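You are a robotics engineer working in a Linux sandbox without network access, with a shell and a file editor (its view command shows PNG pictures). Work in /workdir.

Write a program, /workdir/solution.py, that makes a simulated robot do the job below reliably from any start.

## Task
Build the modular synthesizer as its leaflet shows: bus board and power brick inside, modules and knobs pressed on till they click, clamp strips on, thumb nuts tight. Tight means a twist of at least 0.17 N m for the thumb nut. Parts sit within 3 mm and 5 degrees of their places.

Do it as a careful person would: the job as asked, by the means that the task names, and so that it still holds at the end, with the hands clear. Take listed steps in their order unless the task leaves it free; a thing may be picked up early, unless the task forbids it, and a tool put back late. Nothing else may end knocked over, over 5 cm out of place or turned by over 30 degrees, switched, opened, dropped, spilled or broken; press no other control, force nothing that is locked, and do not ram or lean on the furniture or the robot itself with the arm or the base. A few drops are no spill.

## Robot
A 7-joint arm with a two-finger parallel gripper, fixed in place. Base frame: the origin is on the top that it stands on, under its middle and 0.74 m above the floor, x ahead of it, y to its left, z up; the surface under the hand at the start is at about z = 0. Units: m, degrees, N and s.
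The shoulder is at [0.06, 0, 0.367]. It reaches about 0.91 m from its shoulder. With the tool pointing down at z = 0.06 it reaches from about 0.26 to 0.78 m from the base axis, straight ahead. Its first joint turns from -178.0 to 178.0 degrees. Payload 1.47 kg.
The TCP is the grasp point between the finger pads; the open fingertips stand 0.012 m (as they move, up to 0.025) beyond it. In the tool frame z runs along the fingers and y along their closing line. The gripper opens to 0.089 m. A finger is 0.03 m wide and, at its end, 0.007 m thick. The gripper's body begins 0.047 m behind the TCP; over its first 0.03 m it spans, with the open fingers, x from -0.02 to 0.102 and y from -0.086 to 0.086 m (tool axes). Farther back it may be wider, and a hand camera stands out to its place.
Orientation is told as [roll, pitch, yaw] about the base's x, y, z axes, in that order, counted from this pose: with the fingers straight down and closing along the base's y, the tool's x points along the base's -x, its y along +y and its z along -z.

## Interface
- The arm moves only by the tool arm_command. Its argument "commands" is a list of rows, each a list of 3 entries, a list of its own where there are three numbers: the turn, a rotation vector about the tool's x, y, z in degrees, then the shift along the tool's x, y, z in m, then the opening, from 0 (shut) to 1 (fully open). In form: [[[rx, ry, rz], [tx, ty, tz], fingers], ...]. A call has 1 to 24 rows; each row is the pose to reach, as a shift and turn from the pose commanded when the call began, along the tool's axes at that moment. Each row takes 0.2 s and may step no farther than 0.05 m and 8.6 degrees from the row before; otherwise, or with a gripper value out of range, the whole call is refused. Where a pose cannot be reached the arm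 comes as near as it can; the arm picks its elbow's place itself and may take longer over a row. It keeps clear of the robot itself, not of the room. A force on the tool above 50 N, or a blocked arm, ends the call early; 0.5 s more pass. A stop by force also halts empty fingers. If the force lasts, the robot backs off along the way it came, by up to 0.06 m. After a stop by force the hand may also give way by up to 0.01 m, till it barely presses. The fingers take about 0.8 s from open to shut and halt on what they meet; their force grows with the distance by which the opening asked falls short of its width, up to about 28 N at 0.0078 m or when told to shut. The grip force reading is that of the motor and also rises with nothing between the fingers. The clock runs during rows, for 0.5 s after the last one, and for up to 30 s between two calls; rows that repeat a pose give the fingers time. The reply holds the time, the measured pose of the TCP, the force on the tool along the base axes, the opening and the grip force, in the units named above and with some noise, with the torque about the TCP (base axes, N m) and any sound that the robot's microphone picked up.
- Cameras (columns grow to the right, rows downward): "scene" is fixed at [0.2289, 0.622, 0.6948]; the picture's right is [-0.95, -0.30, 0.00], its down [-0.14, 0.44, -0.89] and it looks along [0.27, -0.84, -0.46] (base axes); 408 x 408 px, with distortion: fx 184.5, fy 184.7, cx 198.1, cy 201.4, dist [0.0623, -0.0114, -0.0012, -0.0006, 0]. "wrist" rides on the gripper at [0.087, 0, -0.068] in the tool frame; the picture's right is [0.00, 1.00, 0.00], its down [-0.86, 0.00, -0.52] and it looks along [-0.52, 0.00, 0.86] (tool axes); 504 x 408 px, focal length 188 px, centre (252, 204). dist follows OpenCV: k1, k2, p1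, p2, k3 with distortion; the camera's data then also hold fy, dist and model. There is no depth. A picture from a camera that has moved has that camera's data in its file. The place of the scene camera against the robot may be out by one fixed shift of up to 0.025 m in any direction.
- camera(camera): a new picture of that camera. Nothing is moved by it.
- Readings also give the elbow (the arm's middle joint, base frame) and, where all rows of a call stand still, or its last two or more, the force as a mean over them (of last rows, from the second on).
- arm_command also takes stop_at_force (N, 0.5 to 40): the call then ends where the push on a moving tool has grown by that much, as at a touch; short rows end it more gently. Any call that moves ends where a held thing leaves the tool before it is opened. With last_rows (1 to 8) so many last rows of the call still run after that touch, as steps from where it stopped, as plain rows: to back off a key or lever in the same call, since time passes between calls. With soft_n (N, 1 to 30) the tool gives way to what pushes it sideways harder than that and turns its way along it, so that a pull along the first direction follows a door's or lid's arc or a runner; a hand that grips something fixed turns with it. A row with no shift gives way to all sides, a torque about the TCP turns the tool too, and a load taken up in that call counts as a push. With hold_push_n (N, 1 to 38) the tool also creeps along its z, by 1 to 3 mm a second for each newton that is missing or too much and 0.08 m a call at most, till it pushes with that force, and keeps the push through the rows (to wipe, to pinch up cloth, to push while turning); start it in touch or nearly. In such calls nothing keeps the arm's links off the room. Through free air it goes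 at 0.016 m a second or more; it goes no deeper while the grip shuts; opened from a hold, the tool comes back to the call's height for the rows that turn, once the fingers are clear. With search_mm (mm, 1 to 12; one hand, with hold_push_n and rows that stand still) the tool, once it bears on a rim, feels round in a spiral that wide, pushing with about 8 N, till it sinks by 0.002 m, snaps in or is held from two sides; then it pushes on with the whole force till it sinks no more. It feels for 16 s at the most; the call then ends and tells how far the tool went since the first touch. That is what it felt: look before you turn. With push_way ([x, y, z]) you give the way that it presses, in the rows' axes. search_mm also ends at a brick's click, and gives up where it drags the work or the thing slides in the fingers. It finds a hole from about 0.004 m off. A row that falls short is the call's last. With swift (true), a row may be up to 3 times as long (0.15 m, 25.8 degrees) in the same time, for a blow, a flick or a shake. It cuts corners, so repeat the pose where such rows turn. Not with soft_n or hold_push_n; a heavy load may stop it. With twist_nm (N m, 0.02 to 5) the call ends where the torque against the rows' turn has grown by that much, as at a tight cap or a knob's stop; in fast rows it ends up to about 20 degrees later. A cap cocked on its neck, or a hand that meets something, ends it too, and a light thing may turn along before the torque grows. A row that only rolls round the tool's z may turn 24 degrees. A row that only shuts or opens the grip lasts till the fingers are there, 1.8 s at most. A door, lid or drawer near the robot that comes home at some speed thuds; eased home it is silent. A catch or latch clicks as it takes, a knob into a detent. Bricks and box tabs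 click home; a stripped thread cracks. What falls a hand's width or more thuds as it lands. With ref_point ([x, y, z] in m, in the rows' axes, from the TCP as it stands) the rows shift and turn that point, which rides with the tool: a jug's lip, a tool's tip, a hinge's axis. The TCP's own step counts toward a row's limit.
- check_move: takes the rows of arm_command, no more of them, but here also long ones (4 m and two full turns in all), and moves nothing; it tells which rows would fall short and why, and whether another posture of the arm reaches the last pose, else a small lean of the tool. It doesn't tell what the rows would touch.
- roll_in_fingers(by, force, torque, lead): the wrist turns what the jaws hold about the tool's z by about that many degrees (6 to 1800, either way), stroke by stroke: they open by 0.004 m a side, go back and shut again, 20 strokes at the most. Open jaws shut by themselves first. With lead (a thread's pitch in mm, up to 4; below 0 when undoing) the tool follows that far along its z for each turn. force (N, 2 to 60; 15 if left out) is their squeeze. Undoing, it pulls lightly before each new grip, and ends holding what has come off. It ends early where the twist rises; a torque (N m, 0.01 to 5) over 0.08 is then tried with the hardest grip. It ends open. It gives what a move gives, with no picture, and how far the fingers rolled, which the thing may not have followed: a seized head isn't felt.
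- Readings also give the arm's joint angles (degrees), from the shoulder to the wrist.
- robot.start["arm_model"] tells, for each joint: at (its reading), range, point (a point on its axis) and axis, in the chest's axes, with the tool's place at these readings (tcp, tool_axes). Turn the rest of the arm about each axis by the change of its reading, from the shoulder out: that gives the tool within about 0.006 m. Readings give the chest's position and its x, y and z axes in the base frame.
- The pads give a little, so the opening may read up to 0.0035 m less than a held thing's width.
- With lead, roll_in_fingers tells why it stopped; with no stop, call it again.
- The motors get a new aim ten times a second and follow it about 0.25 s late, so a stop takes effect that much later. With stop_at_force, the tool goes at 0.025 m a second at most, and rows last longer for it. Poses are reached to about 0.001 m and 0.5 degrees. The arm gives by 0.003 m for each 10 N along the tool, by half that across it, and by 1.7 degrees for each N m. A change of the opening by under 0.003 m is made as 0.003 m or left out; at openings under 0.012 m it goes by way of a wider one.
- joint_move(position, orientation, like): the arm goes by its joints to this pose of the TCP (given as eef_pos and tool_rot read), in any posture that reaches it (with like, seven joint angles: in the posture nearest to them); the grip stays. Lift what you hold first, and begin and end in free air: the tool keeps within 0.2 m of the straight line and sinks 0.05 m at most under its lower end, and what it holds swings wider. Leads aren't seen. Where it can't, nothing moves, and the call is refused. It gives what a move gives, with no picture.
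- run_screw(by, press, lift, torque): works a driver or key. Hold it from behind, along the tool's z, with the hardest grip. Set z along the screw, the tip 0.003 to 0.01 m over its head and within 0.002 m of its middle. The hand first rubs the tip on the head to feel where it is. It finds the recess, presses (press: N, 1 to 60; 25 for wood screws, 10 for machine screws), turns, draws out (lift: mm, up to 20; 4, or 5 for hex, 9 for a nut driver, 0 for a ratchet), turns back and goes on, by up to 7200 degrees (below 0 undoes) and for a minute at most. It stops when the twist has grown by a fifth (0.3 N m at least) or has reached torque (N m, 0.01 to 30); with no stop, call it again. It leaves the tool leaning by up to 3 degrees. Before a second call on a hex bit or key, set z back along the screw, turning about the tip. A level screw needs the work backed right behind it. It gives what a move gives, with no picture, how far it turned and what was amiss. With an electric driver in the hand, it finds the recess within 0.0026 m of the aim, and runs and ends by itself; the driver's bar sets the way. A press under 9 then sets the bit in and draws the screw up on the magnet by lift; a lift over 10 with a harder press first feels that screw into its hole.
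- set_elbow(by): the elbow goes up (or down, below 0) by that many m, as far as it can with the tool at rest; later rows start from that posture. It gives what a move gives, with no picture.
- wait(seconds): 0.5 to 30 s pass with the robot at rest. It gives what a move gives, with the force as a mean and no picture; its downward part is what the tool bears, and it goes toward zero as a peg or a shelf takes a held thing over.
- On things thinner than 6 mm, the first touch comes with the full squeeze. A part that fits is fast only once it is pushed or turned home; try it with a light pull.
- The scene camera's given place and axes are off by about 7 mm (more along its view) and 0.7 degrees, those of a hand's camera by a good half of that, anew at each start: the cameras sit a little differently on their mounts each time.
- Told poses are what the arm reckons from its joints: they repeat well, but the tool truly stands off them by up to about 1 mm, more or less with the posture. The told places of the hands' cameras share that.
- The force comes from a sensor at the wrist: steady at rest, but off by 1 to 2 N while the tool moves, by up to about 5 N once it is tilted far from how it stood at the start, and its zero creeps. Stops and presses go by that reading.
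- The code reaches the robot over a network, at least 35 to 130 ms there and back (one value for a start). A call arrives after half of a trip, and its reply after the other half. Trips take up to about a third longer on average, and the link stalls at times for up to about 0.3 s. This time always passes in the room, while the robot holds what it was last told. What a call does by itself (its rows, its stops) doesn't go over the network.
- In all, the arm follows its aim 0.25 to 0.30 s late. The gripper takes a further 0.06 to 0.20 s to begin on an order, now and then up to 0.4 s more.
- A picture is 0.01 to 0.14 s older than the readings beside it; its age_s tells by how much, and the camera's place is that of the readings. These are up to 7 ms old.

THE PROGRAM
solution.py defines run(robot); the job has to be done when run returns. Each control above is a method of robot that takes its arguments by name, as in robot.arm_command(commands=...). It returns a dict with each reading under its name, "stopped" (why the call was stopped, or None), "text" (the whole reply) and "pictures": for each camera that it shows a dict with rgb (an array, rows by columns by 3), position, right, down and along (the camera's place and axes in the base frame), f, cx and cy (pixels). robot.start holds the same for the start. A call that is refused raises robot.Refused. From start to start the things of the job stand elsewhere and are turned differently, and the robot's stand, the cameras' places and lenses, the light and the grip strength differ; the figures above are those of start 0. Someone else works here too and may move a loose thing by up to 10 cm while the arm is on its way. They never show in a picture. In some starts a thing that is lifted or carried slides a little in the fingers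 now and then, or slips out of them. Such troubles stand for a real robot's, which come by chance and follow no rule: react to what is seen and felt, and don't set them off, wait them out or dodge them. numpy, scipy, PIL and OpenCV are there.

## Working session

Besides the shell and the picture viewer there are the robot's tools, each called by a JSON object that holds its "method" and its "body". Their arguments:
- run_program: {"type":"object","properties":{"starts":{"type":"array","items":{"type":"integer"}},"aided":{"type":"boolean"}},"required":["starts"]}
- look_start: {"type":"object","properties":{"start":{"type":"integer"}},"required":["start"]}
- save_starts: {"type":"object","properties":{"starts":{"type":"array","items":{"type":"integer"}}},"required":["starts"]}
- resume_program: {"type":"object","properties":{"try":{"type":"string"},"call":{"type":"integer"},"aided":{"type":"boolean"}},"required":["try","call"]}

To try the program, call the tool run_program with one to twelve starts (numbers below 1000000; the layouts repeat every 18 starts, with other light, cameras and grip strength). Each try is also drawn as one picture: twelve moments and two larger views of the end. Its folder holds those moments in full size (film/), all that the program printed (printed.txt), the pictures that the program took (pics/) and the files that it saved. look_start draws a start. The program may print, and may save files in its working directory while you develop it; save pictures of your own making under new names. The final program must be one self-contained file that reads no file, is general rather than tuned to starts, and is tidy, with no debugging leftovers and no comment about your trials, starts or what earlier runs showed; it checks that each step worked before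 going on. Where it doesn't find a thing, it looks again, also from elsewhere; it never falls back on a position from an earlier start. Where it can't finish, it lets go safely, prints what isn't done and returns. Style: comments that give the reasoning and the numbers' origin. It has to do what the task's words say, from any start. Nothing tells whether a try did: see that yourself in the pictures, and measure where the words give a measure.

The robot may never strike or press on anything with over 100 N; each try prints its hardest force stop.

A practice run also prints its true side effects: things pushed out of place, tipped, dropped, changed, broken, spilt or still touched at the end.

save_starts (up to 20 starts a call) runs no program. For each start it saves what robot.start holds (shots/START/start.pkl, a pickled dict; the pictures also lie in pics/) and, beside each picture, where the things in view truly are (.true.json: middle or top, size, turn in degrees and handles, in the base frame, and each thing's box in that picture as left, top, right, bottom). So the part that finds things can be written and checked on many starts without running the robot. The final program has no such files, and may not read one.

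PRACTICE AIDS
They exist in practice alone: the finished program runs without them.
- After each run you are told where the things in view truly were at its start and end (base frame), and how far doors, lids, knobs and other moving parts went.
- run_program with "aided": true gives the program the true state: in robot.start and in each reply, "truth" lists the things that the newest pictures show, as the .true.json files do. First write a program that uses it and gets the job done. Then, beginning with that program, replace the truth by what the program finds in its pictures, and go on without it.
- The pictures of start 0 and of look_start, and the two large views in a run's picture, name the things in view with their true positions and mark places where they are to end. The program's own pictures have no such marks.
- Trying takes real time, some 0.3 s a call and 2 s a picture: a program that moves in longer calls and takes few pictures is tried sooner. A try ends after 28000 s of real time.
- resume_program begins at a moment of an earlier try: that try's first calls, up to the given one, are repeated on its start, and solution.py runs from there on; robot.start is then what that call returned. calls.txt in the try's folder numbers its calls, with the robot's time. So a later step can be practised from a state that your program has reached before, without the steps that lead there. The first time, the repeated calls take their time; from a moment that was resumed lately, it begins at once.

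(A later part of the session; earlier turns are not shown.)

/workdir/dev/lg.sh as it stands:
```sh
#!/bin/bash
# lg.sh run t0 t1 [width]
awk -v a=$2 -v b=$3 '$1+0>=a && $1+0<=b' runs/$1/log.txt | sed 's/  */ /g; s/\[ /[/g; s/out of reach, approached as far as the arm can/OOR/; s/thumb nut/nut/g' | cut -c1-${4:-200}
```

```bash
cd /workdir; grep -a '#21[3-9] \|#22[0-1] \|#31[1-4] ' runs/032_start112/log.txt | sed 's/  */ /g' | cut -c1-330; echo; dev/lg.sh 032_start112 867 1085 900 | grep -v ' arm_\| join\| case True' | sed 's/kno[0-9.]*\[[^]]*\] *//g; s/tra[0-9.]*\[[^]]*\] *//g' | cut -c1-210 | head -70
```

```text
 451.9 #213 v64 take
 455.1 #214 arm_9 [355.4 24.2 36.6 y-149.8 T25.3] F [1.8, -1.3, -0.4] w 34.4 [-52 16 36 174 36 14 8] 
 456.5 #215 arm_2 [355.4 24.2 36.6 y-149.8 T25.3] F [1.6, -1.4, 0.2] w 24.3 [-52 16 36 174 36 14 8] 
 457.3 #216 arm_20 [355.3 23.7 36.6 y-149.8 T25.3] F [1.4, -0.9, -0.4] w 24.3 [-53 16 37 174 36 14 8] stops so far: 1 | stopped in row 1: the arm was blocked (arm near the robot's body)
 458.7 #217 arm_4 [355.5 24.3 36.6 y-149.8 T25.3] F [1.6, -1.1, -0.5] w 24.3 [-53 16 37 174 36 14 8] stops so far: 1
 459.5 #218 arm_20 [355.5 23.6 37.4 y-149.8 T25.3] F [1.5, -1.3, -0.6] w 24.3 [-54 16 37 174 35 14 9] stops so far: 2 | stopped in row 2: the arm was blocked (arm near the robot's body)
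 460.9 #219 arm_4 [355.5 24.0 37.3 y-149.8 T25.3] F [1.7, -1.3, -0.6] w 24.3 [-54 16 37 175 35 14 9] stops so far: 2
 465.8 #220 arm_20 [-125.4 59.1 120.1 y-180.0 T25.1] F [1.3, -1.0, -0.7] w 24.3 [-82 38 3 97 3 70 9] stops so far: 2
 465.8 #221 v65 aim_at
 713.0 #311 arm_10 [209.8 23.0 35.7 y-44.3 T18.1] F [0.7, 0.0, -0.7] w 34.7 [-66 16 21 166 -93 24 2] stops so far: 2
 714.5 #312 arm_2 [209.7 22.9 35.7 y-44.3 T18.1] F [0.7, -0.2, -0.6] w 23.7 [-66 16 21 166 -93 24 2] stops so far: 2
 715.7 #313 arm_24 [185.7 4.0 119.7 y-48.3 T17.9] F [0.6, 0.0, -0.9] w 0.0 [-52 -14 16 174 -31 27 -50] stops so far: 2 | stopped in row 3: the held thing left the tool
 717.1 #314 arm_4 [185.7 3.9 119.7 y-48.3 T18.0] F [0.7, 0.1, -0.7] w 0.0 [-52 -14 16 174 -31 27 -49] stops so far: 2

 867.4 #363 v83 tighten
 867.4 sits nut True 0.76 [-0.2 -0.0 -0.0 y-0.0]
 867.4 === done nut [122. 58. 58.] real 1010 cpu 65
 867.4 === install nut [-122. -58. 58.] real 1010 cpu 65
 871.1 #365 v84 survey
 876.7 #367 v85 survey
 884.0 #369 v86 survey
 891.1 #371 v87 survey
 898.3 #373 v88 survey
 903.2 #377 v89 survey
 907.1 #379 v90 survey
 913.1 #381 v91 survey
 913.1 survey thu0.46[-11.4 -21.1 52.0 y-89.5] thu/side/0.63[-14.3 12.6 51.7 y-170.7] thu/side/0.61[3.9 31.1 51.8 y-11.2] 
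 918.9 #383 v92 locate
 918.9 confirm thu/side/ False 87 [0.63, 0.2] [-14.3 12.6 51.7 y-170.7] moved [0. 0.]
 918.9 note thu/side/0.68[121.8 -63.5 50.7 y-102.6]
 928.7 #385 v93 locate
 928.7 confirm thu/side/ False 92 [0.68, 0.3] [121.8 -63.5 50.7 y-102.6] moved [0. 0.]
 928.7 note
 939.2 #387 v94 locate
 939.2 confirm thu False 87 [0.46, 0.19] [-11.4 -21.1 52.0 y-89.5] moved [0. 0.]
 939.2 note thu0.51[-4.8 -34.6 50.2 y-89.5] thu0.50[-7.0 27.1 52.6 y-89.5] thu/side/0.70[124.3 54.4 51.0 y82.6]
 950.5 #389 v95 survey
 956.6 #391 v96 survey
 967.1 #393 v97 survey
 975.9 #396 v98 survey
 980.6 #398 v99 survey
 986.1 #400 v100 survey
 989.2 #402 v101 survey
 995.9 #404 v102 survey
1000.9 #406 v103 survey
1007.4 #408 v104 survey
1011.2 #410 v105 survey
1015.0 #412 v106 survey
1017.9 #414 v107 survey
1024.1 #416 v108 survey
1026.8 #418 v109 survey
1029.6 #420 v110 survey
1029.6 survey thu0.51[-4.8 -34.6 50.2 y-89.5] thu0.50[-7.0 27.1 52.6 y-89.5] thu/side/0.70[124.3 54.4 51.0 y82.6] 
1033.9 #422 v111 locate
1033.9 confirm thu/side/ False 94 [0.7, 0.49] [124.3 54.4 51.0 y82.6] moved [0. 0.]
1033.9 note
1044.7 #424 v112 locate
1044.7 confirm thu False 94 [0.51, 0.09] [-4.8 -34.6 50.2 y-89.5] moved [0. 0.]
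1044.7 note thu0.47[1.9 -26.1 51.0 y-89.5]
1054.2 #426 v113 locate
1054.2 confirm thu False 94 [0.5, 0.12] [-7.0 27.1 52.6 y-89.5] moved [0. 0.]
1054.2 note thu/side/0.62[-2.7 -17.9 51.9 y-92.7] thu/side/0.61[119.7 -61.4 51.0 y-106.3]
1062.6 #428 v114 locate
1062.6 confirm thu/side/ False 113 [0.62, 0.24] [-2.7 -17.9 51.9 y-92.7] moved [0. 0.]
1062.6 note thu0.46[117.8 -31.2 52.6 y-89.5]
1072.6 #430 v115 locate
1072.6 confirm thu False 114 [0.46, 0.03] [117.8 -31.2 52.6 y-89.5] moved [0. 0.]
1072.6 note
1081.9 #432 v116 locate
1081.9 confirm thu/side/ False 113 [0.61, 0.15] [119.7 -61.4 51.0 y-106.3] moved [0. 0.]
1081.9 note
1081.9 !! Once more: no nut is to be found.
```

```bash
cd /workdir; ls; ls dev dev/src; wc -l dev/src/*.py; ls runs | tail -20
```

```text
__pycache__
dev
pics
runs
shots
solution.py
start0
v
dev:
b3.py
b4.py
base0.py
build.sh
cal.py
cal007.pkl
cap.py
d3.py
d4.py
dr.py
drop.py
dv.py
ev.py
exp.py
g1.py
hooks.py
k1.py
lg.sh
m6.py
mk.py
mkres.py
mos.py
ortho.py
p2.py
s1.py
sh.sh
sheet.py
src
src_010
src_012
src_015
src_016
src_017
src_026
sub.py
tr.sh
vt.py

dev/src:
10_head.py
20_arm.py
30_vision.py
40_parts.py
45_scene.py
50_job.py
  122 dev/src/10_head.py
  228 dev/src/20_arm.py
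  435 dev/src/30_vision.py
  201 dev/src/40_parts.py
  361 dev/src/45_scene.py
  455 dev/src/50_job.py
 1802 total
025_start75
026_start101
027_start101
027_start102
027_start103
027_start104
027_start105
027_start106
027_start107
027_start108
027_start109
027_start110
027_start111
027_start112
028_start112
029_start112
030_start112
031_start112
032_start111
032_start112
```

```bash
cd /workdir; cat dev/src/10_head.py dev/src/20_arm.py
```

```text
"""Builds the modular synthesizer in the order of its leaflet.

All finding is done with the hand camera: wire models of the things are matched to the edges in
its pictures. Each part is looked at from two sides, taken, looked at again in the hand together
with the case, lowered till it touches, and checked by its height and by one more picture."""
from collections import namedtuple
from contextlib import suppress
from copy import copy
from itertools import islice, product

import cv2
import numpy as np
from scipy.optimize import least_squares
from scipy.spatial.transform import Rotation

MM = 1e-3
UP = np.array([0.0, 0.0, 1.0])


class Trouble(Exception):
    """A step did not work out; the caller may look again and repeat it."""


# ----------------------------------------------------------------------------------------------
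# Poses are 4 x 4 matrices, blocks are pairs of corners. Lengths are in mm, angles in degrees.
# ----------------------------------------------------------------------------------------------

def pose(axes=np.eye(3), place=(0, 0, 0)):
    T = np.eye(4)
    T[:3, :3], T[:3, 3] = axes, place
    return T


def shift(x=0.0, y=0.0, z=0.0):
    return pose(place=(x, y, z))


def turn(x=0.0, y=0.0, z=0.0):
    return pose(Rotation.from_rotvec([x, y, z], degrees=True).as_matrix())


def nudge(change):
    return shift(*change[:3]) @ turn(*change[3:])


def inv(T):
    return pose(T[:3, :3].T, -T[:3, :3].T @ T[:3, 3])


def apply(T, points):
    return np.asarray(points, float) @ T[:3, :3].T + T[:3, 3]


def turn_of(T):
    return Rotation.from_matrix(T[:3, :3]).as_rotvec(degrees=True)


def yaw_of(T):
    return np.degrees(np.arctan2(T[1, 0], T[0, 0]))


def tilt_of(T):
    return np.degrees(np.arccos(np.clip(T[2, 2], -1, 1)))


def wrap(angle):
    return (angle + 180) % 360 - 180


def norm(v):
    return np.linalg.norm(v, axis=-1)


def unit(v):
    return v / np.maximum(norm(v), 1e-9)[..., None]


def gap(A, B):
    """Distance and angle between two poses."""
    return norm(A[:3, 3] - B[:3, 3]), norm(turn_of(inv(A) @ B))


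def at_height(T, z):
    return shift(z=z - T[2, 3]) @ T


def levelled(T):
    return shift(*T[:3, 3]) @ turn(z=yaw_of(T))


def grounded(T):
    return at_height(levelled(T), 0)


def box(x, y, z):
    """A block as its least and greatest corner. A single number stands for plus and minus that."""
    return np.array([(-v, v) if np.isscalar(v) else sorted(v) for v in (x, y, z)], float).T


def lowest(T, blocks):
    return T[2, 3] + (blocks * T[2, :3]).min(1).sum(1).min()


def blocked(eye, points, blocks):
    """Which points lie behind one of the blocks, seen from the eye."""
    if not len(blocks):
        return np.zeros(len(points), bool)
    ray = (points - eye)[:, None, None, :]
    t = (np.asarray(blocks) - eye) / np.where(np.abs(ray) < 1e-9, 1e-9, ray)
    enter, leave = t.min(2).max(2), t.max(2).min(2)
    return ((enter < leave) & (enter < 1) & (leave > 0)).any(1)


def clearance(A, blocks_a, B, blocks_b):
    """The room between two sets of blocks, by separating axes; below zero where they overlap."""
    T = inv(A) @ B
    R = T[:3, :3]
    axes = np.r_[np.eye(3), R.T, np.cross(np.eye(3)[:, None], R.T[None]).reshape(9, 3)]
    axes = unit(axes[norm(axes) > 0.01])
    between = apply(T, blocks_b.mean(1))[None] - blocks_a.mean(1)[:, None]
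    reach = (np.ptp(blocks_a, axis=1) @ np.abs(axes).T)[:, None] + np.ptp(blocks_b, axis=1) @ np.abs(axes @ R).T
    return (np.abs(between @ axes.T) - reach / 2).max(2).min()


# ----------------------------------------------------------------------------------------------
# The arm
# ----------------------------------------------------------------------------------------------

DOWN = turn(y=180)          # the tool's axes at roll = pitch = yaw = 0
FULL_OPENING = 89.0
FINGER_HALF_WIDTH = 15.0
TRAVEL_HEIGHT = 88.0        # the highest thing on the way is a nut just set on its stud, 77 mm
STAND = np.array([box((-150, 132), 146, (0, 102)), box((-10, 130), 70, (0, 450))])      # and the column on it


def tip_reach(width):
    """How far the fingertips stand beyond the TCP: they swing on 55 mm links, from 12 mm
    when open to 25 mm when nearly shut."""
    return np.sqrt(55.0 ** 2 - (width / 2 - 9.0) ** 2) - 30.0


def hand(heading, lean=0.0):
    """The tool pointing down with its camera on the side `heading`, leaning about the jaws'
    closing line so that the fingers point `lean` degrees toward the camera's side."""
    return turn(z=heading + 180) @ DOWN @ turn(y=lean)


def gripper_blocks(width):
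    """The gripper's bulk in the tool frame. A finger is 7 mm thick at its end and gains 0.3 mm for
    each mm up to its knuckle. The last block is the camera with its bracket."""
    tip, half = tip_reach(width), width / 2
    blocks = [box(39, 60, (-260, -47))]
    for side in (-1, 1):
        for start, end, thickness in ((0, 7, 9), (7, 16, 11.5), (16, 36, 17), (36, 50, 26), (50, 85, 42)):
            blocks.append(box(FINGER_HALF_WIDTH, (side * half, side * (half + thickness)), (tip - end, tip - start)))
    return np.array(blocks + [box((39, 102), 45, (-100, -47))])


class Kinematics:
    """The chain of joints told in robot.start, to judge reach and to pick postures."""

    def __init__(self, start):
        model = start["arm_model"]
        chest = pose(np.array(start["chest axes"]).T, np.array(start["chest position"]) / MM)
        self.zero = np.radians(model["at"])
        self.limits = np.radians(model["range"])
        self.points = apply(chest, np.array(model["point"]) / MM)
        self.axes = unit(np.array(model["axis"]) @ chest[:3, :3].T)
        axes = Rotation.from_matrix(np.array(model["tool_axes"]).T).as_matrix()
        self.tool = chest @ pose(axes, np.array(model["tcp"]) / MM)

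    def polar(self, T):
        """Distance and bearing of a pose from the first joint's axis."""
        x, y = T[:2, 3] - self.points[0, :2]
        return np.hypot(x, y), np.degrees(np.arctan2(y, x))

    def roll(self, T):
        """About the last joint's angle at T; it is zero with the camera on the outer side."""
        return wrap(self.polar(T)[1] - yaw_of(T))

    def forward(self, q):
        T, points, axes = np.eye(4), [], []
        turns = Rotation.from_rotvec(self.axes * (q - self.zero)[:, None]).as_matrix()
        for R, point, axis in zip(turns, self.points, self.axes):
            points.append(apply(T, point))
            axes.append(T[:3, :3] @ axis)
            T = T @ pose(R, point - R @ point)
        return T @ self.tool, np.array(points), np.array(axes)

    def posture(self, T):
        """Joint angles for T with the elbow up. None where a joint would be near its end, or the
        wrist, which is some 80 mm thick, below the travel height."""
        low, high = self.limits[:, 0] + np.radians(6), self.limits[:, 1] - np.radians(6)
        low[3] = np.radians(14)     # straighter than this the elbow gains under 5 mm and locks up
        low[4], high[4] = np.radians([-95, 95])     # the wrist cannot flip over on a straight way
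        q = np.radians([self.polar(T)[1], 15, 0, 110, 0, 55, self.roll(T)])
        mobility = np.array([1, 1, 0.3, 1, 1, 1, 1])    # joint 3 would swing the elbow sideways
        lever = 300.0                                    # mm per radian, to weigh turns with shifts
        for _ in range(30):
            tool, points, axes = self.forward(q)
            error = np.r_[T[:3, 3] - tool[:3, 3], lever * np.radians(turn_of(T @ inv(tool)))]
            if norm(error) < 0.3:
                return np.degrees(q) if points[5, 2] > TRAVEL_HEIGHT + 40 else None
            J = np.r_[np.cross(axes, tool[:3, 3] - points).T, lever * axes.T] * mobility
            step = mobility * (J.T @ np.linalg.solve(J @ J.T + 25 * np.eye(6), error))
            q = np.clip(q + step * min(1, 0.3 / np.abs(step).max()), low, high)
        return None

    def reaches(self, T):
        """The arm refuses poses in which its gripper, reckoned some 145 mm wide, meets its stand."""
        return clearance(T, gripper_blocks(62), np.eye(4), STAND) > 0 and self.posture(T) is not None

    def raised(self, T, by):
        """T higher up, and moved toward the middle of the arm's reach as far as that takes."""
        distance, bearing = self.polar(T)
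        way = turn(z=bearing)[:2, 0] * np.sign(450 - distance)
        options = [shift(*aside * way, by) @ T for aside in range(0, 90, 10)]
        return next(filter(self.reaches, options), options[0])


class Arm:
    """Moves the tool to poses in the base frame and keeps the newest readings."""

    def __init__(self, robot):
        self.robot = robot
        self.kin = Kinematics(robot.start)
        self.opening = FULL_OPENING
        self.load = None        # what is held: a Thing whose pose is in the tool frame
        self.clicks = 0
        self.short = False      # whether the last rows fell short for want of reach
        self._read(robot.start)

    def _read(self, reply):
        axes = Rotation.from_euler("xyz", reply["tool_rot"], degrees=True).as_matrix()
        self.tool = pose(axes, np.array(reply["eef_pos"]) / MM) @ DOWN
        self.aim = self.tool
        self.width = reply["width"] / MM
        self.force = np.array(reply["ft_force"])
        self.joints = np.array(reply["joint angles"])
        self.stopped = bool(reply["stopped"])
        self.clicks += any(word in str(reply.get("heard")) for word in ("snap", "click"))

    def call(self, control, **arguments):
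        try:
            reply = getattr(self.robot, control)(**arguments)
        except self.robot.Refused as refusal:
            raise Trouble(f"{control} was refused: {refusal}") from None
        self._read(reply)
        return reply

    def send(self, poses, **options):
        """Rows count from the pose last commanded. That is not told and the readings scatter
        round it by some 0.3 mm, so it is carried along here and only eased toward them."""
        steps = [inv(self.aim) @ T for T in poses]
        rows = [[turn_of(step).round(4).tolist(), (step[:3, 3] * MM).round(6).tolist(),
                 float(min(self.opening / FULL_OPENING, 1))] for step in steps]
        self.call("arm_command", commands=rows, **options)
        distance, angle = gap(self.tool, poses[-1])
        arrived = distance < 2.5 and angle < 1.5 and not self.stopped
        self.short = not (arrived or self.stopped or "hold_push_n" in options)
        if arrived and "hold_push_n" not in options:
            error = inv(poses[-1]) @ self.tool
            self.aim = poses[-1] @ nudge(0.25 * np.r_[error[:3, 3], turn_of(error)])
        return arrived

    def through(self, goals, steps=48.0, **options):
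        """Straight lines through the goals, in rows of these lengths. True if it got to the end."""
        poses = [self.aim]
        for goal, step in zip(goals, np.broadcast_to(steps, len(goals))):
            start = poses[-1]
            way = inv(start) @ goal
            count = int(max(norm(way[:3, 3]) / step, norm(turn_of(way)) / 8.0)) + 1
            poses += [start @ nudge(np.r_[way[:3, 3], turn_of(way)] * (k + 1) / count) for k in range(count)]
        return all(self.send(poses[k:k + 24], **options) for k in range(1, len(poses), 24))

    def grip(self, opening):
        self.opening = opening
        self.send([self.aim] * 2)

    def roll(self, angle, opening, **options):
        """Sets the grip, then turns the tool about its own axis. True if it went all the way."""
        self.opening = opening
        return self.send([self.aim @ turn(z=part) for part in np.linspace(0, angle, 9)], **options)

    def lower(self, goal, feel, beyond):
        """Comes straight down on the goal and up to `beyond` past it. True if it touched. Over the
        last `feel` mm it goes at 10 mm/s, so that the stop's lag of 0.25 s adds under 10 N."""
        feel = min(feel, max(self.aim[2, 3] - goal[2, 3], 0))
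        self.through([at_height(goal, self.aim[2, 3]), shift(z=feel) @ goal, shift(z=-beyond) @ goal],
                     (48, 48, 2), stop_at_force=4)
        return self.stopped

    def headroom(self, T):
        """How high over the table the hand and its load are at the pose T."""
        low = lowest(T, gripper_blocks(self.opening))
        return min(low, lowest(T @ self.load.pose, self.load.shape.bulk)) if self.load else low

    def overhead(self, T, height=TRAVEL_HEIGHT):
        """T raised, if need be, till the hand and its load are this high over the table."""
        missing = height - self.headroom(T)
        return self.kin.raised(T, missing) if missing > 1 else T

    def glide(self, goal):
        """Up, across and down to the goal. The way across follows a blend of the two postures,
        so the wrist turns the way round that it can go. True if it got there."""
        start, end = self.overhead(self.aim), self.overhead(goal)
        first, last = self.kin.posture(start), self.kin.posture(end)
        if last is None:
            raise Trouble("a pose is out of reach")
        first = self.joints if first is None else first
        count = int(max(gap(start, end)[0] / 38, np.abs(last - first).max() / 15)) + 1
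        way = [start] if gap(start, self.aim)[0] > 1 else []
        for s in np.arange(1, count) / count:
            T = self.kin.forward(np.radians(first + s * (last - first)))[0]
            way.append(at_height(T, start[2, 3] + s * (end[2, 3] - start[2, 3])))
        return self.through(way + [end, goal, goal])

    def swing(self, goal):
        """Goes by the joints into the elbow-up posture at the goal, high above the table."""
        posture = self.kin.posture(goal)
        if posture is None:
            raise Trouble("a pose is out of reach")
        angles = Rotation.from_matrix((goal @ DOWN)[:3, :3]).as_euler("xyz", degrees=True)
        self.call("joint_move", position=(goal[:3, 3] * MM).tolist(), orientation=angles.tolist(),
                  like=posture.tolist())

    def hop(self, goal):
        """Swings over the goal. On such a way the tool may sink by 50 mm, and a long load dips."""
        height = TRAVEL_HEIGHT + 50 + (self.load.shape.radius / 3 if self.load else 0)
        self.through([self.overhead(self.aim, height)])
        if not self.stopped and self.headroom(self.tool) > height - 25:
            with suppress(Trouble):
                self.swing(self.overhead(goal, height))

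    def travel(self, goal):
        """Goes to the goal over all things on the bench. True if it got there. Left to itself the
        elbow drifts sideways, down toward the bench or into a joint's end; a hop sets that right.
        A load is taken on one only if the arm has fallen short."""
        upright = self.kin.posture(self.aim)
        drifted = upright is None or np.abs(upright - self.joints)[[0, 2, 4]].max() > 40
        first = drifted and (self.short or not self.load and gap(self.aim, goal)[0] > 100)
        self.stopped = False
        for by_joints in (first, True):
            if by_joints:
                self.hop(goal)
            if not self.stopped and self.glide(goal):
                return True
            if self.stopped:
                break
        return False
```

```bash
cd /workdir; cat dev/src/45_scene.py
```

```text
# ----------------------------------------------------------------------------------------------
# What is where, and the looking that keeps this up to date
# ----------------------------------------------------------------------------------------------

# Where loose things are looked for: places in the case's frame and the distance to look from.
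# First beside the case and before it, then all round, then all round from closer by.
NEAR_BY = ((-290, -50, 300), (0, -220, 300), (290, -50, 300))
ALL_ROUND = NEAR_BY + tuple((x, y, 300) for x, y in ((0, 0), (250, 150), (0, 150), (-250, 150), (-250, -220), (250, -220)))
CLOSE_BY = tuple(product((70, 220, 370, -70, -220, -370), (-200, -20, 160), (200,)))


class Thing:
    """A shape at a pose, with the view that last showed it there and that view's support."""

    def __init__(self, shape, place, view=None, score=1.0):
        self.shape, self.pose, self.view, self.score = shape, place, view, score
        self.lies = [shape]     # the lies that later pictures may show it in

    @property
    def centre(self):
        return apply(self.pose, self.shape.top * UP)

    @property
    def credit(self):
        """Its support, less a little for a fallen lie, which is the rarer case."""
        return self.score - 0.03 * (self.shape is not self.shape.part)

    @property
    def trust(self):
        """Its support, less what its lie draws more easily from chance likenesses."""
        return self.score - (self.shape.proof - self.shape.part.proof)

    def excludes(self, other):
        """Whether this sighting and another cannot both be true: they are at one place, or would be
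        if this one's distance is misjudged. Large parts of two kinds may lie on each other."""
        a, b = self.shape, other.shape
        if a.part is not b.part and not (a.barrels or b.barrels):
            return False
        ray = self.view.pose[:3, 3] - self.centre
        level = shift(*(other.centre - self.centre)[2] * ray / ray[2]) @ self.pose
        return overlap(a, self.pose, b, other.pose) or a.part is b.part and overlap(a, level, b, other.pose)


class Scene:
    def __init__(self, arm):
        self.arm = arm
        self.camera = Camera()
        self.mount = None       # the camera in the tool frame
        self.bench = None       # the case's pose as first seen
        self.case = None
        self.built = []         # the seats that are filled
        self.loose = []
        self.upset = set()      # the parts of which one may have fallen over
        self.visits = []        # the places to which the hand has gone for a part
        self.trays = {}
        self.overviews = []

    def seat_pose(self, seat, proud=0.0):
        return self.case.pose @ shift(*seat.place) @ shift(z=proud)

    def set_built(self, seats):
        self.built = seats
        self.case.shape = CASE.joined([(seat.shape, np.array(seat.place, float)) for seat in seats])

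    def besides(self, thing):
        return [other for other in self.loose if other is not thing]

    def room(self, T, blocks, loose=None):
        """The room between blocks at the pose T and everything known, or only some loose things."""
        near = [thing for thing in [self.case, *self.trays.values(), *(self.loose if loose is None else loose)]
                if thing.trust > LIKELY - 0.05 and norm((thing.pose - T)[:2, 3]) < 1.5 * thing.shape.radius + 200]
        return min([clearance(T, blocks, np.eye(4), FIXTURES), clearance(T, blocks, self.bench, LEAFLETS)]
                   + [clearance(T, blocks, thing.pose, thing.shape.bulk) for thing in near])

    def floor_under(self, point):
        """The height of the table, a tray's floor or the case at this point."""
        tops = [0.0]
        for thing in [self.case, *self.trays.values()]:
            place = apply(inv(thing.pose), point)[:2]
            tops += [high[2] for low, high in thing.shape.blocks if (low[:2] < place).all() and (place < high[:2]).all()]
        return max(tops)

    def is_possible(self, shape, T, view, doubt):
        """Whether a loose thing can be at T, if its height is in doubt by so much. It cannot be in
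        the table or the case, nor in line with its built like, nor float higher than on the rest."""
        underside = apply(T, np.array(list(product((-0.6, 0, 0.6), (-0.6, 0, 0.6), (0,)))) * shape.bulk.max((0, 1)))
        eye = view.pose[:3, 3]
        sight = unit(apply(T, shape.top * UP) - eye)
        built = [self.seat_pose(seat, seat.shape.top)[:3, 3] for seat in self.built if seat.shape is shape.part]
        others = [thing for thing in self.loose if thing.shape.part is not shape.part]
        return (all(spot[2] > self.floor_under(spot) - doubt for spot in underside)
                and clearance(T, shape.bulk, self.case.pose, np.array(self.case.shape.blocks)) > -doubt - 2
                and all(norm(np.cross(place - eye, sight)) > 9 for place in built)
                and self.room(shift(z=-doubt - (15 if shape.barrels else 25)) @ T, shape.bulk, others) < 0)

    def screen(self):
        """The case as cover in a view; a little smaller, lest it hide the foot of what stands on it."""
        return self.case.pose, [block + [[1, 1, 0], [-1, -1, -3]] for block in self.case.shape.blocks]

    def hidden(self, target, tool):
        """The share of the 20 mm round a target that the case hides from the camera at this pose."""
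        frame, blocks = self.screen()
        spots = target + 10 * np.array([(0, 0, 0), (1, 0, 0), (-1, 0, 0), (0, 1, 0), (0, -1, 0)])
        return blocked((inv(frame) @ tool @ self.mount)[:3, 3], apply(inv(frame), spots), blocks).mean()

    def snap(self):
        arm = self.arm
        view = View(arm.robot.camera(camera="wrist")["pictures"]["wrist"], self.camera, arm.tool, arm.width)
        self.mount = inv(arm.tool) @ view.pose
        return view

    def look(self, target, distance, along=None, unlike=None, aslant=False):
        """Takes a picture of the target from about this distance, if possible with the direction
        `along` across the picture, which is its wider way, from another side than `unlike`, and
        if `aslant` from 35 degrees or more off the vertical."""
        arm, options = self.arm, []
        bearing = arm.kin.polar(shift(*target))[1]
        for offset, outward, farther in product(range(-165, 166, 15), range(-45, 46, 15), (1, 1.3)):
            T = turn(z=bearing) @ turn(y=-outward) @ hand(offset)
            # 18 degrees above the camera's axis the target is well clear of the fingers.
            sight = (T @ self.mount)[:3, :3] @ unit(np.array([0, -0.33, 1]))
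            T[:3, 3] = target - farther * distance * sight - (T @ self.mount)[:3, 3]
            cost = (abs(outward) / 20 + 8 * (1 + sight[2]) + 5 * farther + abs(offset) / 100
                    + abs(arm.kin.roll(T) - arm.joints[6]) / 200 + 20 * self.hidden(target, T))
            if aslant:
                cost += 30 * max(0, -sight[2] - np.cos(np.radians(35)))
            if along is not None:
                cost += 2 * abs(np.cos(np.radians(bearing + offset - along)))
            if unlike:
                cost += 20 * max(0, 0.35 - norm(sight - unit(target - unlike.pose[:3, 3])))
            options.append((cost, T))
        for _, T in sorted(options, key=lambda option: option[0]):
            if self.room(T, gripper_blocks(arm.opening)) > 20 and arm.kin.reaches(T):
                arm.travel(T)
                return self.snap()
        raise Trouble("there is no place to look from")

    # -- the case

    def find_case(self):
        """Pans over the bench from 330 mm up, which is above the standing leaflets."""
        for bearing in (-40, -5, -75, 30, 65, -40):
            self.arm.swing(turn(z=bearing) @ shift(400, 0, 330) @ hand(0, 20))
            found = detect(self.snap(), CASE, apply(turn(z=bearing), (450, 0, 0)), 280, 3)
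            if found and found[0][1] > LIKELY:
                with suppress(Trouble):
                    self.bench = self.calibrate(grounded(found[0][0]))
                    self.case = Thing(CASE, self.bench)
                    return
                self.arm.travel(self.arm.overhead(self.arm.aim, 300))
        raise Trouble("the case is not to be seen")

    def calibrate(self, case):
        """The camera sits up to 10 mm off its told place. With the wrist turned five ways over
        the case, only the right correction lets all pictures show the case at one place."""
        arm = self.arm
        bearing = arm.kin.polar(case)[1]
        corners = np.array(list(product((-100, 100), (-70, 70), (50,))))
        views, seen = [], []
        self.camera.error = np.eye(4)
        for out, z, offset, lean in ((0, 170, -110, 0), (-40, 140, -20, 20), (50, 120, 0, 0), (0, 170, 70, 0),
                                     (0, 120, 150, 0)):
            arm.travel(shift(*case[:2, 3], z) @ turn(z=bearing) @ shift(out) @ hand(offset, lean))
            view = self.snap()
            for T in sightings(view, CASE, case[:3, 3], 40, 0, 1):
                T = min((T, T @ turn(z=180)), key=lambda way: gap(way, case)[1])
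                T = fit([view], CASE, T, (10, 10, 10, 1, 1, 3), 5)
                views.append(view)
                seen.append(apply(inv(view.pose) @ T, corners))
        if len(views) < 4:
            raise Trouble("the case is not where it was")

        def misses(x):
            told = [apply(inv(view.told @ nudge(x[6:])) @ case @ nudge(x[:6]), corners) for view in views]
            return np.r_[np.ravel(told) - np.ravel(seen), 10 * x[2:5]]      # the case stands on the table

        x = least_squares(misses, np.zeros(12), loss="soft_l1").x
        self.camera.error = nudge(x[6:])
        case = settle(views, CASE, case @ nudge(x[:6]))[0]
        for reach in (4, 2):
            case = fit(views, CASE, grounded(case), (9, 9, 0.05, 0.05, 0.05, 3), reach, camera=self.camera)
        if support(views, CASE, case) < LIKELY:
            raise Trouble("the pictures of the case do not agree")
        return case

    def track_case(self, view):
        """Measures the case in this view, so that it shares the arm's small errors at this posture.
        If it has been moved it is found again, and False is returned."""
        case = self.case
        T = fit([view], case.shape, grounded(case.pose), (5, 5, 1.5, 0.2, 0.2, 2), 4)
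        if view.support(case.shape, T) > 0.5:
            case.pose = T
            return True
        for distance in (300, 380):
            view = self.look(case.centre, distance, yaw_of(case.pose))
            for T, _ in detect(view, case.shape, case.centre, distance - 150, 3)[:1]:
                case.pose = grounded(min((T, T @ turn(z=180)), key=lambda way: gap(way, case.pose)[1]))
                return False
        raise Trouble("the case is not to be seen")

    def sits(self, seat, view, proud=0.0):
        """Whether the part is seen in its seat, well within the task's 3 mm and 5 degrees: in this
        view, or else from one of two other sides."""
        shape = seat.shape
        for again in range(3):
            if again:
                view = self.look(self.seat_pose(seat, shape.top)[:3, 3], max(150, 1.4 * shape.radius), unlike=view)
            hidden = [(self.seat_pose(seat, proud), shape.bulk)] * (seat not in self.built)
            if self.track_case(view.behind(hidden)):
                place = self.seat_pose(seat, proud)
                T = fit([view], shape, place, (3, 3, 0.7, 0.5, 0.5, 3 if shape.symmetry else 0.01), 3)
                distance, angle = gap(T, place)
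                if view.support(shape, T) > SEEN and distance < 2.5 and angle < 3:
                    return True
        return False

    # -- the loose things

    def visited(self, thing):
        return sum(norm((place - thing.centre)[:2]) < 15 for place in self.visits)

    def merit(self, thing):
        """The trust in a sighting, which sinks with each visit in vain."""
        return thing.trust - 0.04 * self.visited(thing)

    def bar(self, part):
        """The merit of the last sighting that is needed to fill all open seats of this part."""
        merits = [self.merit(thing) for thing in self.loose if thing.shape.part is part and thing.view]
        count = sum(seat.shape is part and seat not in self.built for seat in SEATS)
        return sorted(merits + [0] * count)[-count] if count else 1

    def lose(self, thing):
        """Notes that a thing has left the hand, and that no picture has shown it since."""
        thing.view = None
        if thing not in self.loose:
            self.loose.append(thing)

    def note(self, view, part, centre, radius, over_case):
        """Adds the parts of this kind that the view shows. Of two rival sightings the likelier stays,
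        and a part that was seen upright and has not been touched since is still upright."""
        lies = part.lies if part in self.upset else [part]
        levels = part.levels + ((52.0,) if part.barrels else (28.0, 50.0)) * int(over_case)
        view = view.behind([self.screen()])
        for shape in lies:
            for T, score in detect(view, shape, centre, radius, 9 if part.barrels else 6 if part is STRIP else 3, levels):
                thing = Thing(shape, T, view, score)
                rivals = [other for other in self.loose if thing.excludes(other)]
                thing.lies = [part] if any(rival.lies == [part] for rival in rivals) else lies
                likelier = all(thing.credit + 0.1 * (rival.shape.part is part and rival.view is not view) > rival.credit
                               for rival in rivals)
                if likelier and shape in thing.lies and self.is_possible(shape, T, view, 12):
                    self.loose = [other for other in self.loose if other not in rivals] + [thing]
        bar = self.bar(part)
        if bar > SURE:      # there are no spare parts, so the clearly weaker sightings are false
            self.loose = [thing for thing in self.loose if thing.shape.part is not part or thing.trust > bar - 0.1]

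    def survey(self, parts, spots):
        """Looks over these spots till there is a sure sighting for every seat of these parts."""
        for x, y, distance in spots:
            wanted = [part for part in parts if self.bar(part) <= SURE]
            if not wanted:
                break
            centre = apply(self.bench, (x, y, 10))
            if self.arm.kin.polar(shift(*centre))[0] < 160:     # the robot itself stands there
                continue
            try:
                view = self.look(centre, distance, yaw_of(self.bench) + (90 if abs(x) > 280 else 0))
            except Trouble:
                continue
            self.overviews.append(view)
            for shape in TRAYS:
                for T, score in detect(view, shape, centre, 110, 2)[:1]:
                    if score > max(LIKELY, self.trays[shape].score - 0.1 if shape in self.trays else 0):
                        self.trays[shape] = Thing(shape, grounded(T), view, score)
            for part in wanted:
                self.note(view, part, centre, 0.6 * distance, np.hypot(x, y) < 100)

    def rested(self, shape, T, view):
        """T brought down on the floor under it, if it is about there, and fitted to this view. The
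        arm's errors of 1 mm make the height from two views doubtful by three times as much."""
        floor = self.floor_under(T[:3, 3])
        if tilt_of(T) > 1 or abs(T[2, 3] - floor) > (8 if shape.barrels and floor < 5 else 2.5):
            return T
        ray = view.pose[:3, 3] - apply(T, shape.top * UP)
        T = shift(*(floor - T[2, 3]) * ray / ray[2]) @ levelled(T)
        return fit([view], shape, T, (3, 3, 0.01, 0.01, 0.01, 2 if shape.symmetry else 0.01), 2)

    def confirm(self, thing, view):
        """Whether this view and the one before show the thing at one place, which then is its pose."""
        if thing.view is None:
            return False
        # One picture tells the direction of a small thing far better than its distance.
        ray = thing.view.pose[:3, 3] - thing.centre
        view = view.behind([self.screen()])
        views, options = [thing.view, view], []
        for shape in thing.lies:
            start = thing.pose if shape is thing.shape else levelled(thing.pose)
            for rise in (0, 8, -8, 16, -16, 26):
                T, score = settle(views, shape, shift(*rise * ray / ray[2]) @ start, 5)
                mean = np.mean([each.support(shape, T) for each in views])
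                level = shape.tilts and tilt_of(T) < 10     # that is not tumbled, but upright
                if score > SEEN and mean > shape.proof and not level and self.is_possible(shape, T, view, 5):
                    options.append(Thing(shape, T, view, mean))
                    if score > SURE:
                        break
        if options:
            best = max(options, key=lambda option: option.credit)
            thing.shape, thing.view, thing.score = best.shape, view, best.score
            thing.pose = self.rested(best.shape, best.pose, view)
        return bool(options)

    def locate(self, part, near):
        """A loose part of this kind that two pictures have just shown. One that is at the seat or was
        lost comes first, and one close by is preferred, as these may be in the way."""
        def rank(thing):
            distance = norm((thing.centre - near)[:2])
            return (distance > 20 or self.visited(thing) > 4, thing.view is not None,
                    -self.merit(thing) - 0.3 * (distance < 70))

        searches = [ALL_ROUND, CLOSE_BY]
        for attempt in range(16):
            thing = min((thing for thing in self.loose if thing.shape.part is part), key=rank, default=None)
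            # A fresh search does more good than a long chase after weak sightings.
            if searches and (thing is None or self.merit(thing) < SURE and attempt + self.visited(thing) > 3):
                self.survey([part], searches.pop(0))
                self.upset.add(part)
                continue
            if thing is None:
                break
            if thing.view:
                self.visits.append(thing.centre)
            else:
                self.upset.add(part)
            along = yaw_of(thing.pose) + 90 * (np.abs(part.bulk[..., 1]).max() == part.radius)
            fresh = thing.view and norm(thing.view.pose[:3, 3] - thing.centre) < 250
            view = None
            with suppress(Trouble):
                # From straight above, a nut on its head is much like an upright one.
                view = self.look(thing.centre, max(150, 1.4 * part.radius) + 90 * (thing.view is None),
                                 along if part.radius > 30 else None, thing.view if fresh else None, len(thing.lies) > 2)
            if view and self.confirm(thing, view):
                return thing
            self.loose.remove(thing)
            self.visits += [thing.centre] * bool(thing.view)     # a sighting that fails counts twice
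            if view:
                self.note(view, part, thing.centre, 160, norm((self.case.pose - thing.pose)[:2, 3]) < 300)
        raise Trouble(f"no {part.name} is to be found")

    def roughness(self, T, shape):
        """How far from plain the top round a thing at T is in a survey picture. It is 1 where
        something known lies near, where no picture shows it, and where it is too dark for a knob."""
        margin = np.array([[-25, -25, 1], [25, 25, 0]])
        if self.room(T, np.array([shape.bulk.min((0, 1)), shape.bulk.max((0, 1))])[None] + margin) > 0.5:
            for view in sorted(reversed(self.overviews), key=lambda view: norm((view.pose - T)[:2, 3]) // 50)[:3]:
                image, seen, _ = view.plan(T, shape.bulk[:, 1, :2].max(0) + 25, 3.0)
                if seen.all() and (shape.part is not KNOB or image.mean() > 90):
                    fine, coarse = (cv2.GaussianBlur(image, (0, 0), sigma) for sigma in (1, 3))
                    return (norm(fine - coarse) / (norm(coarse) + 25)).max()
        return 1.0
```

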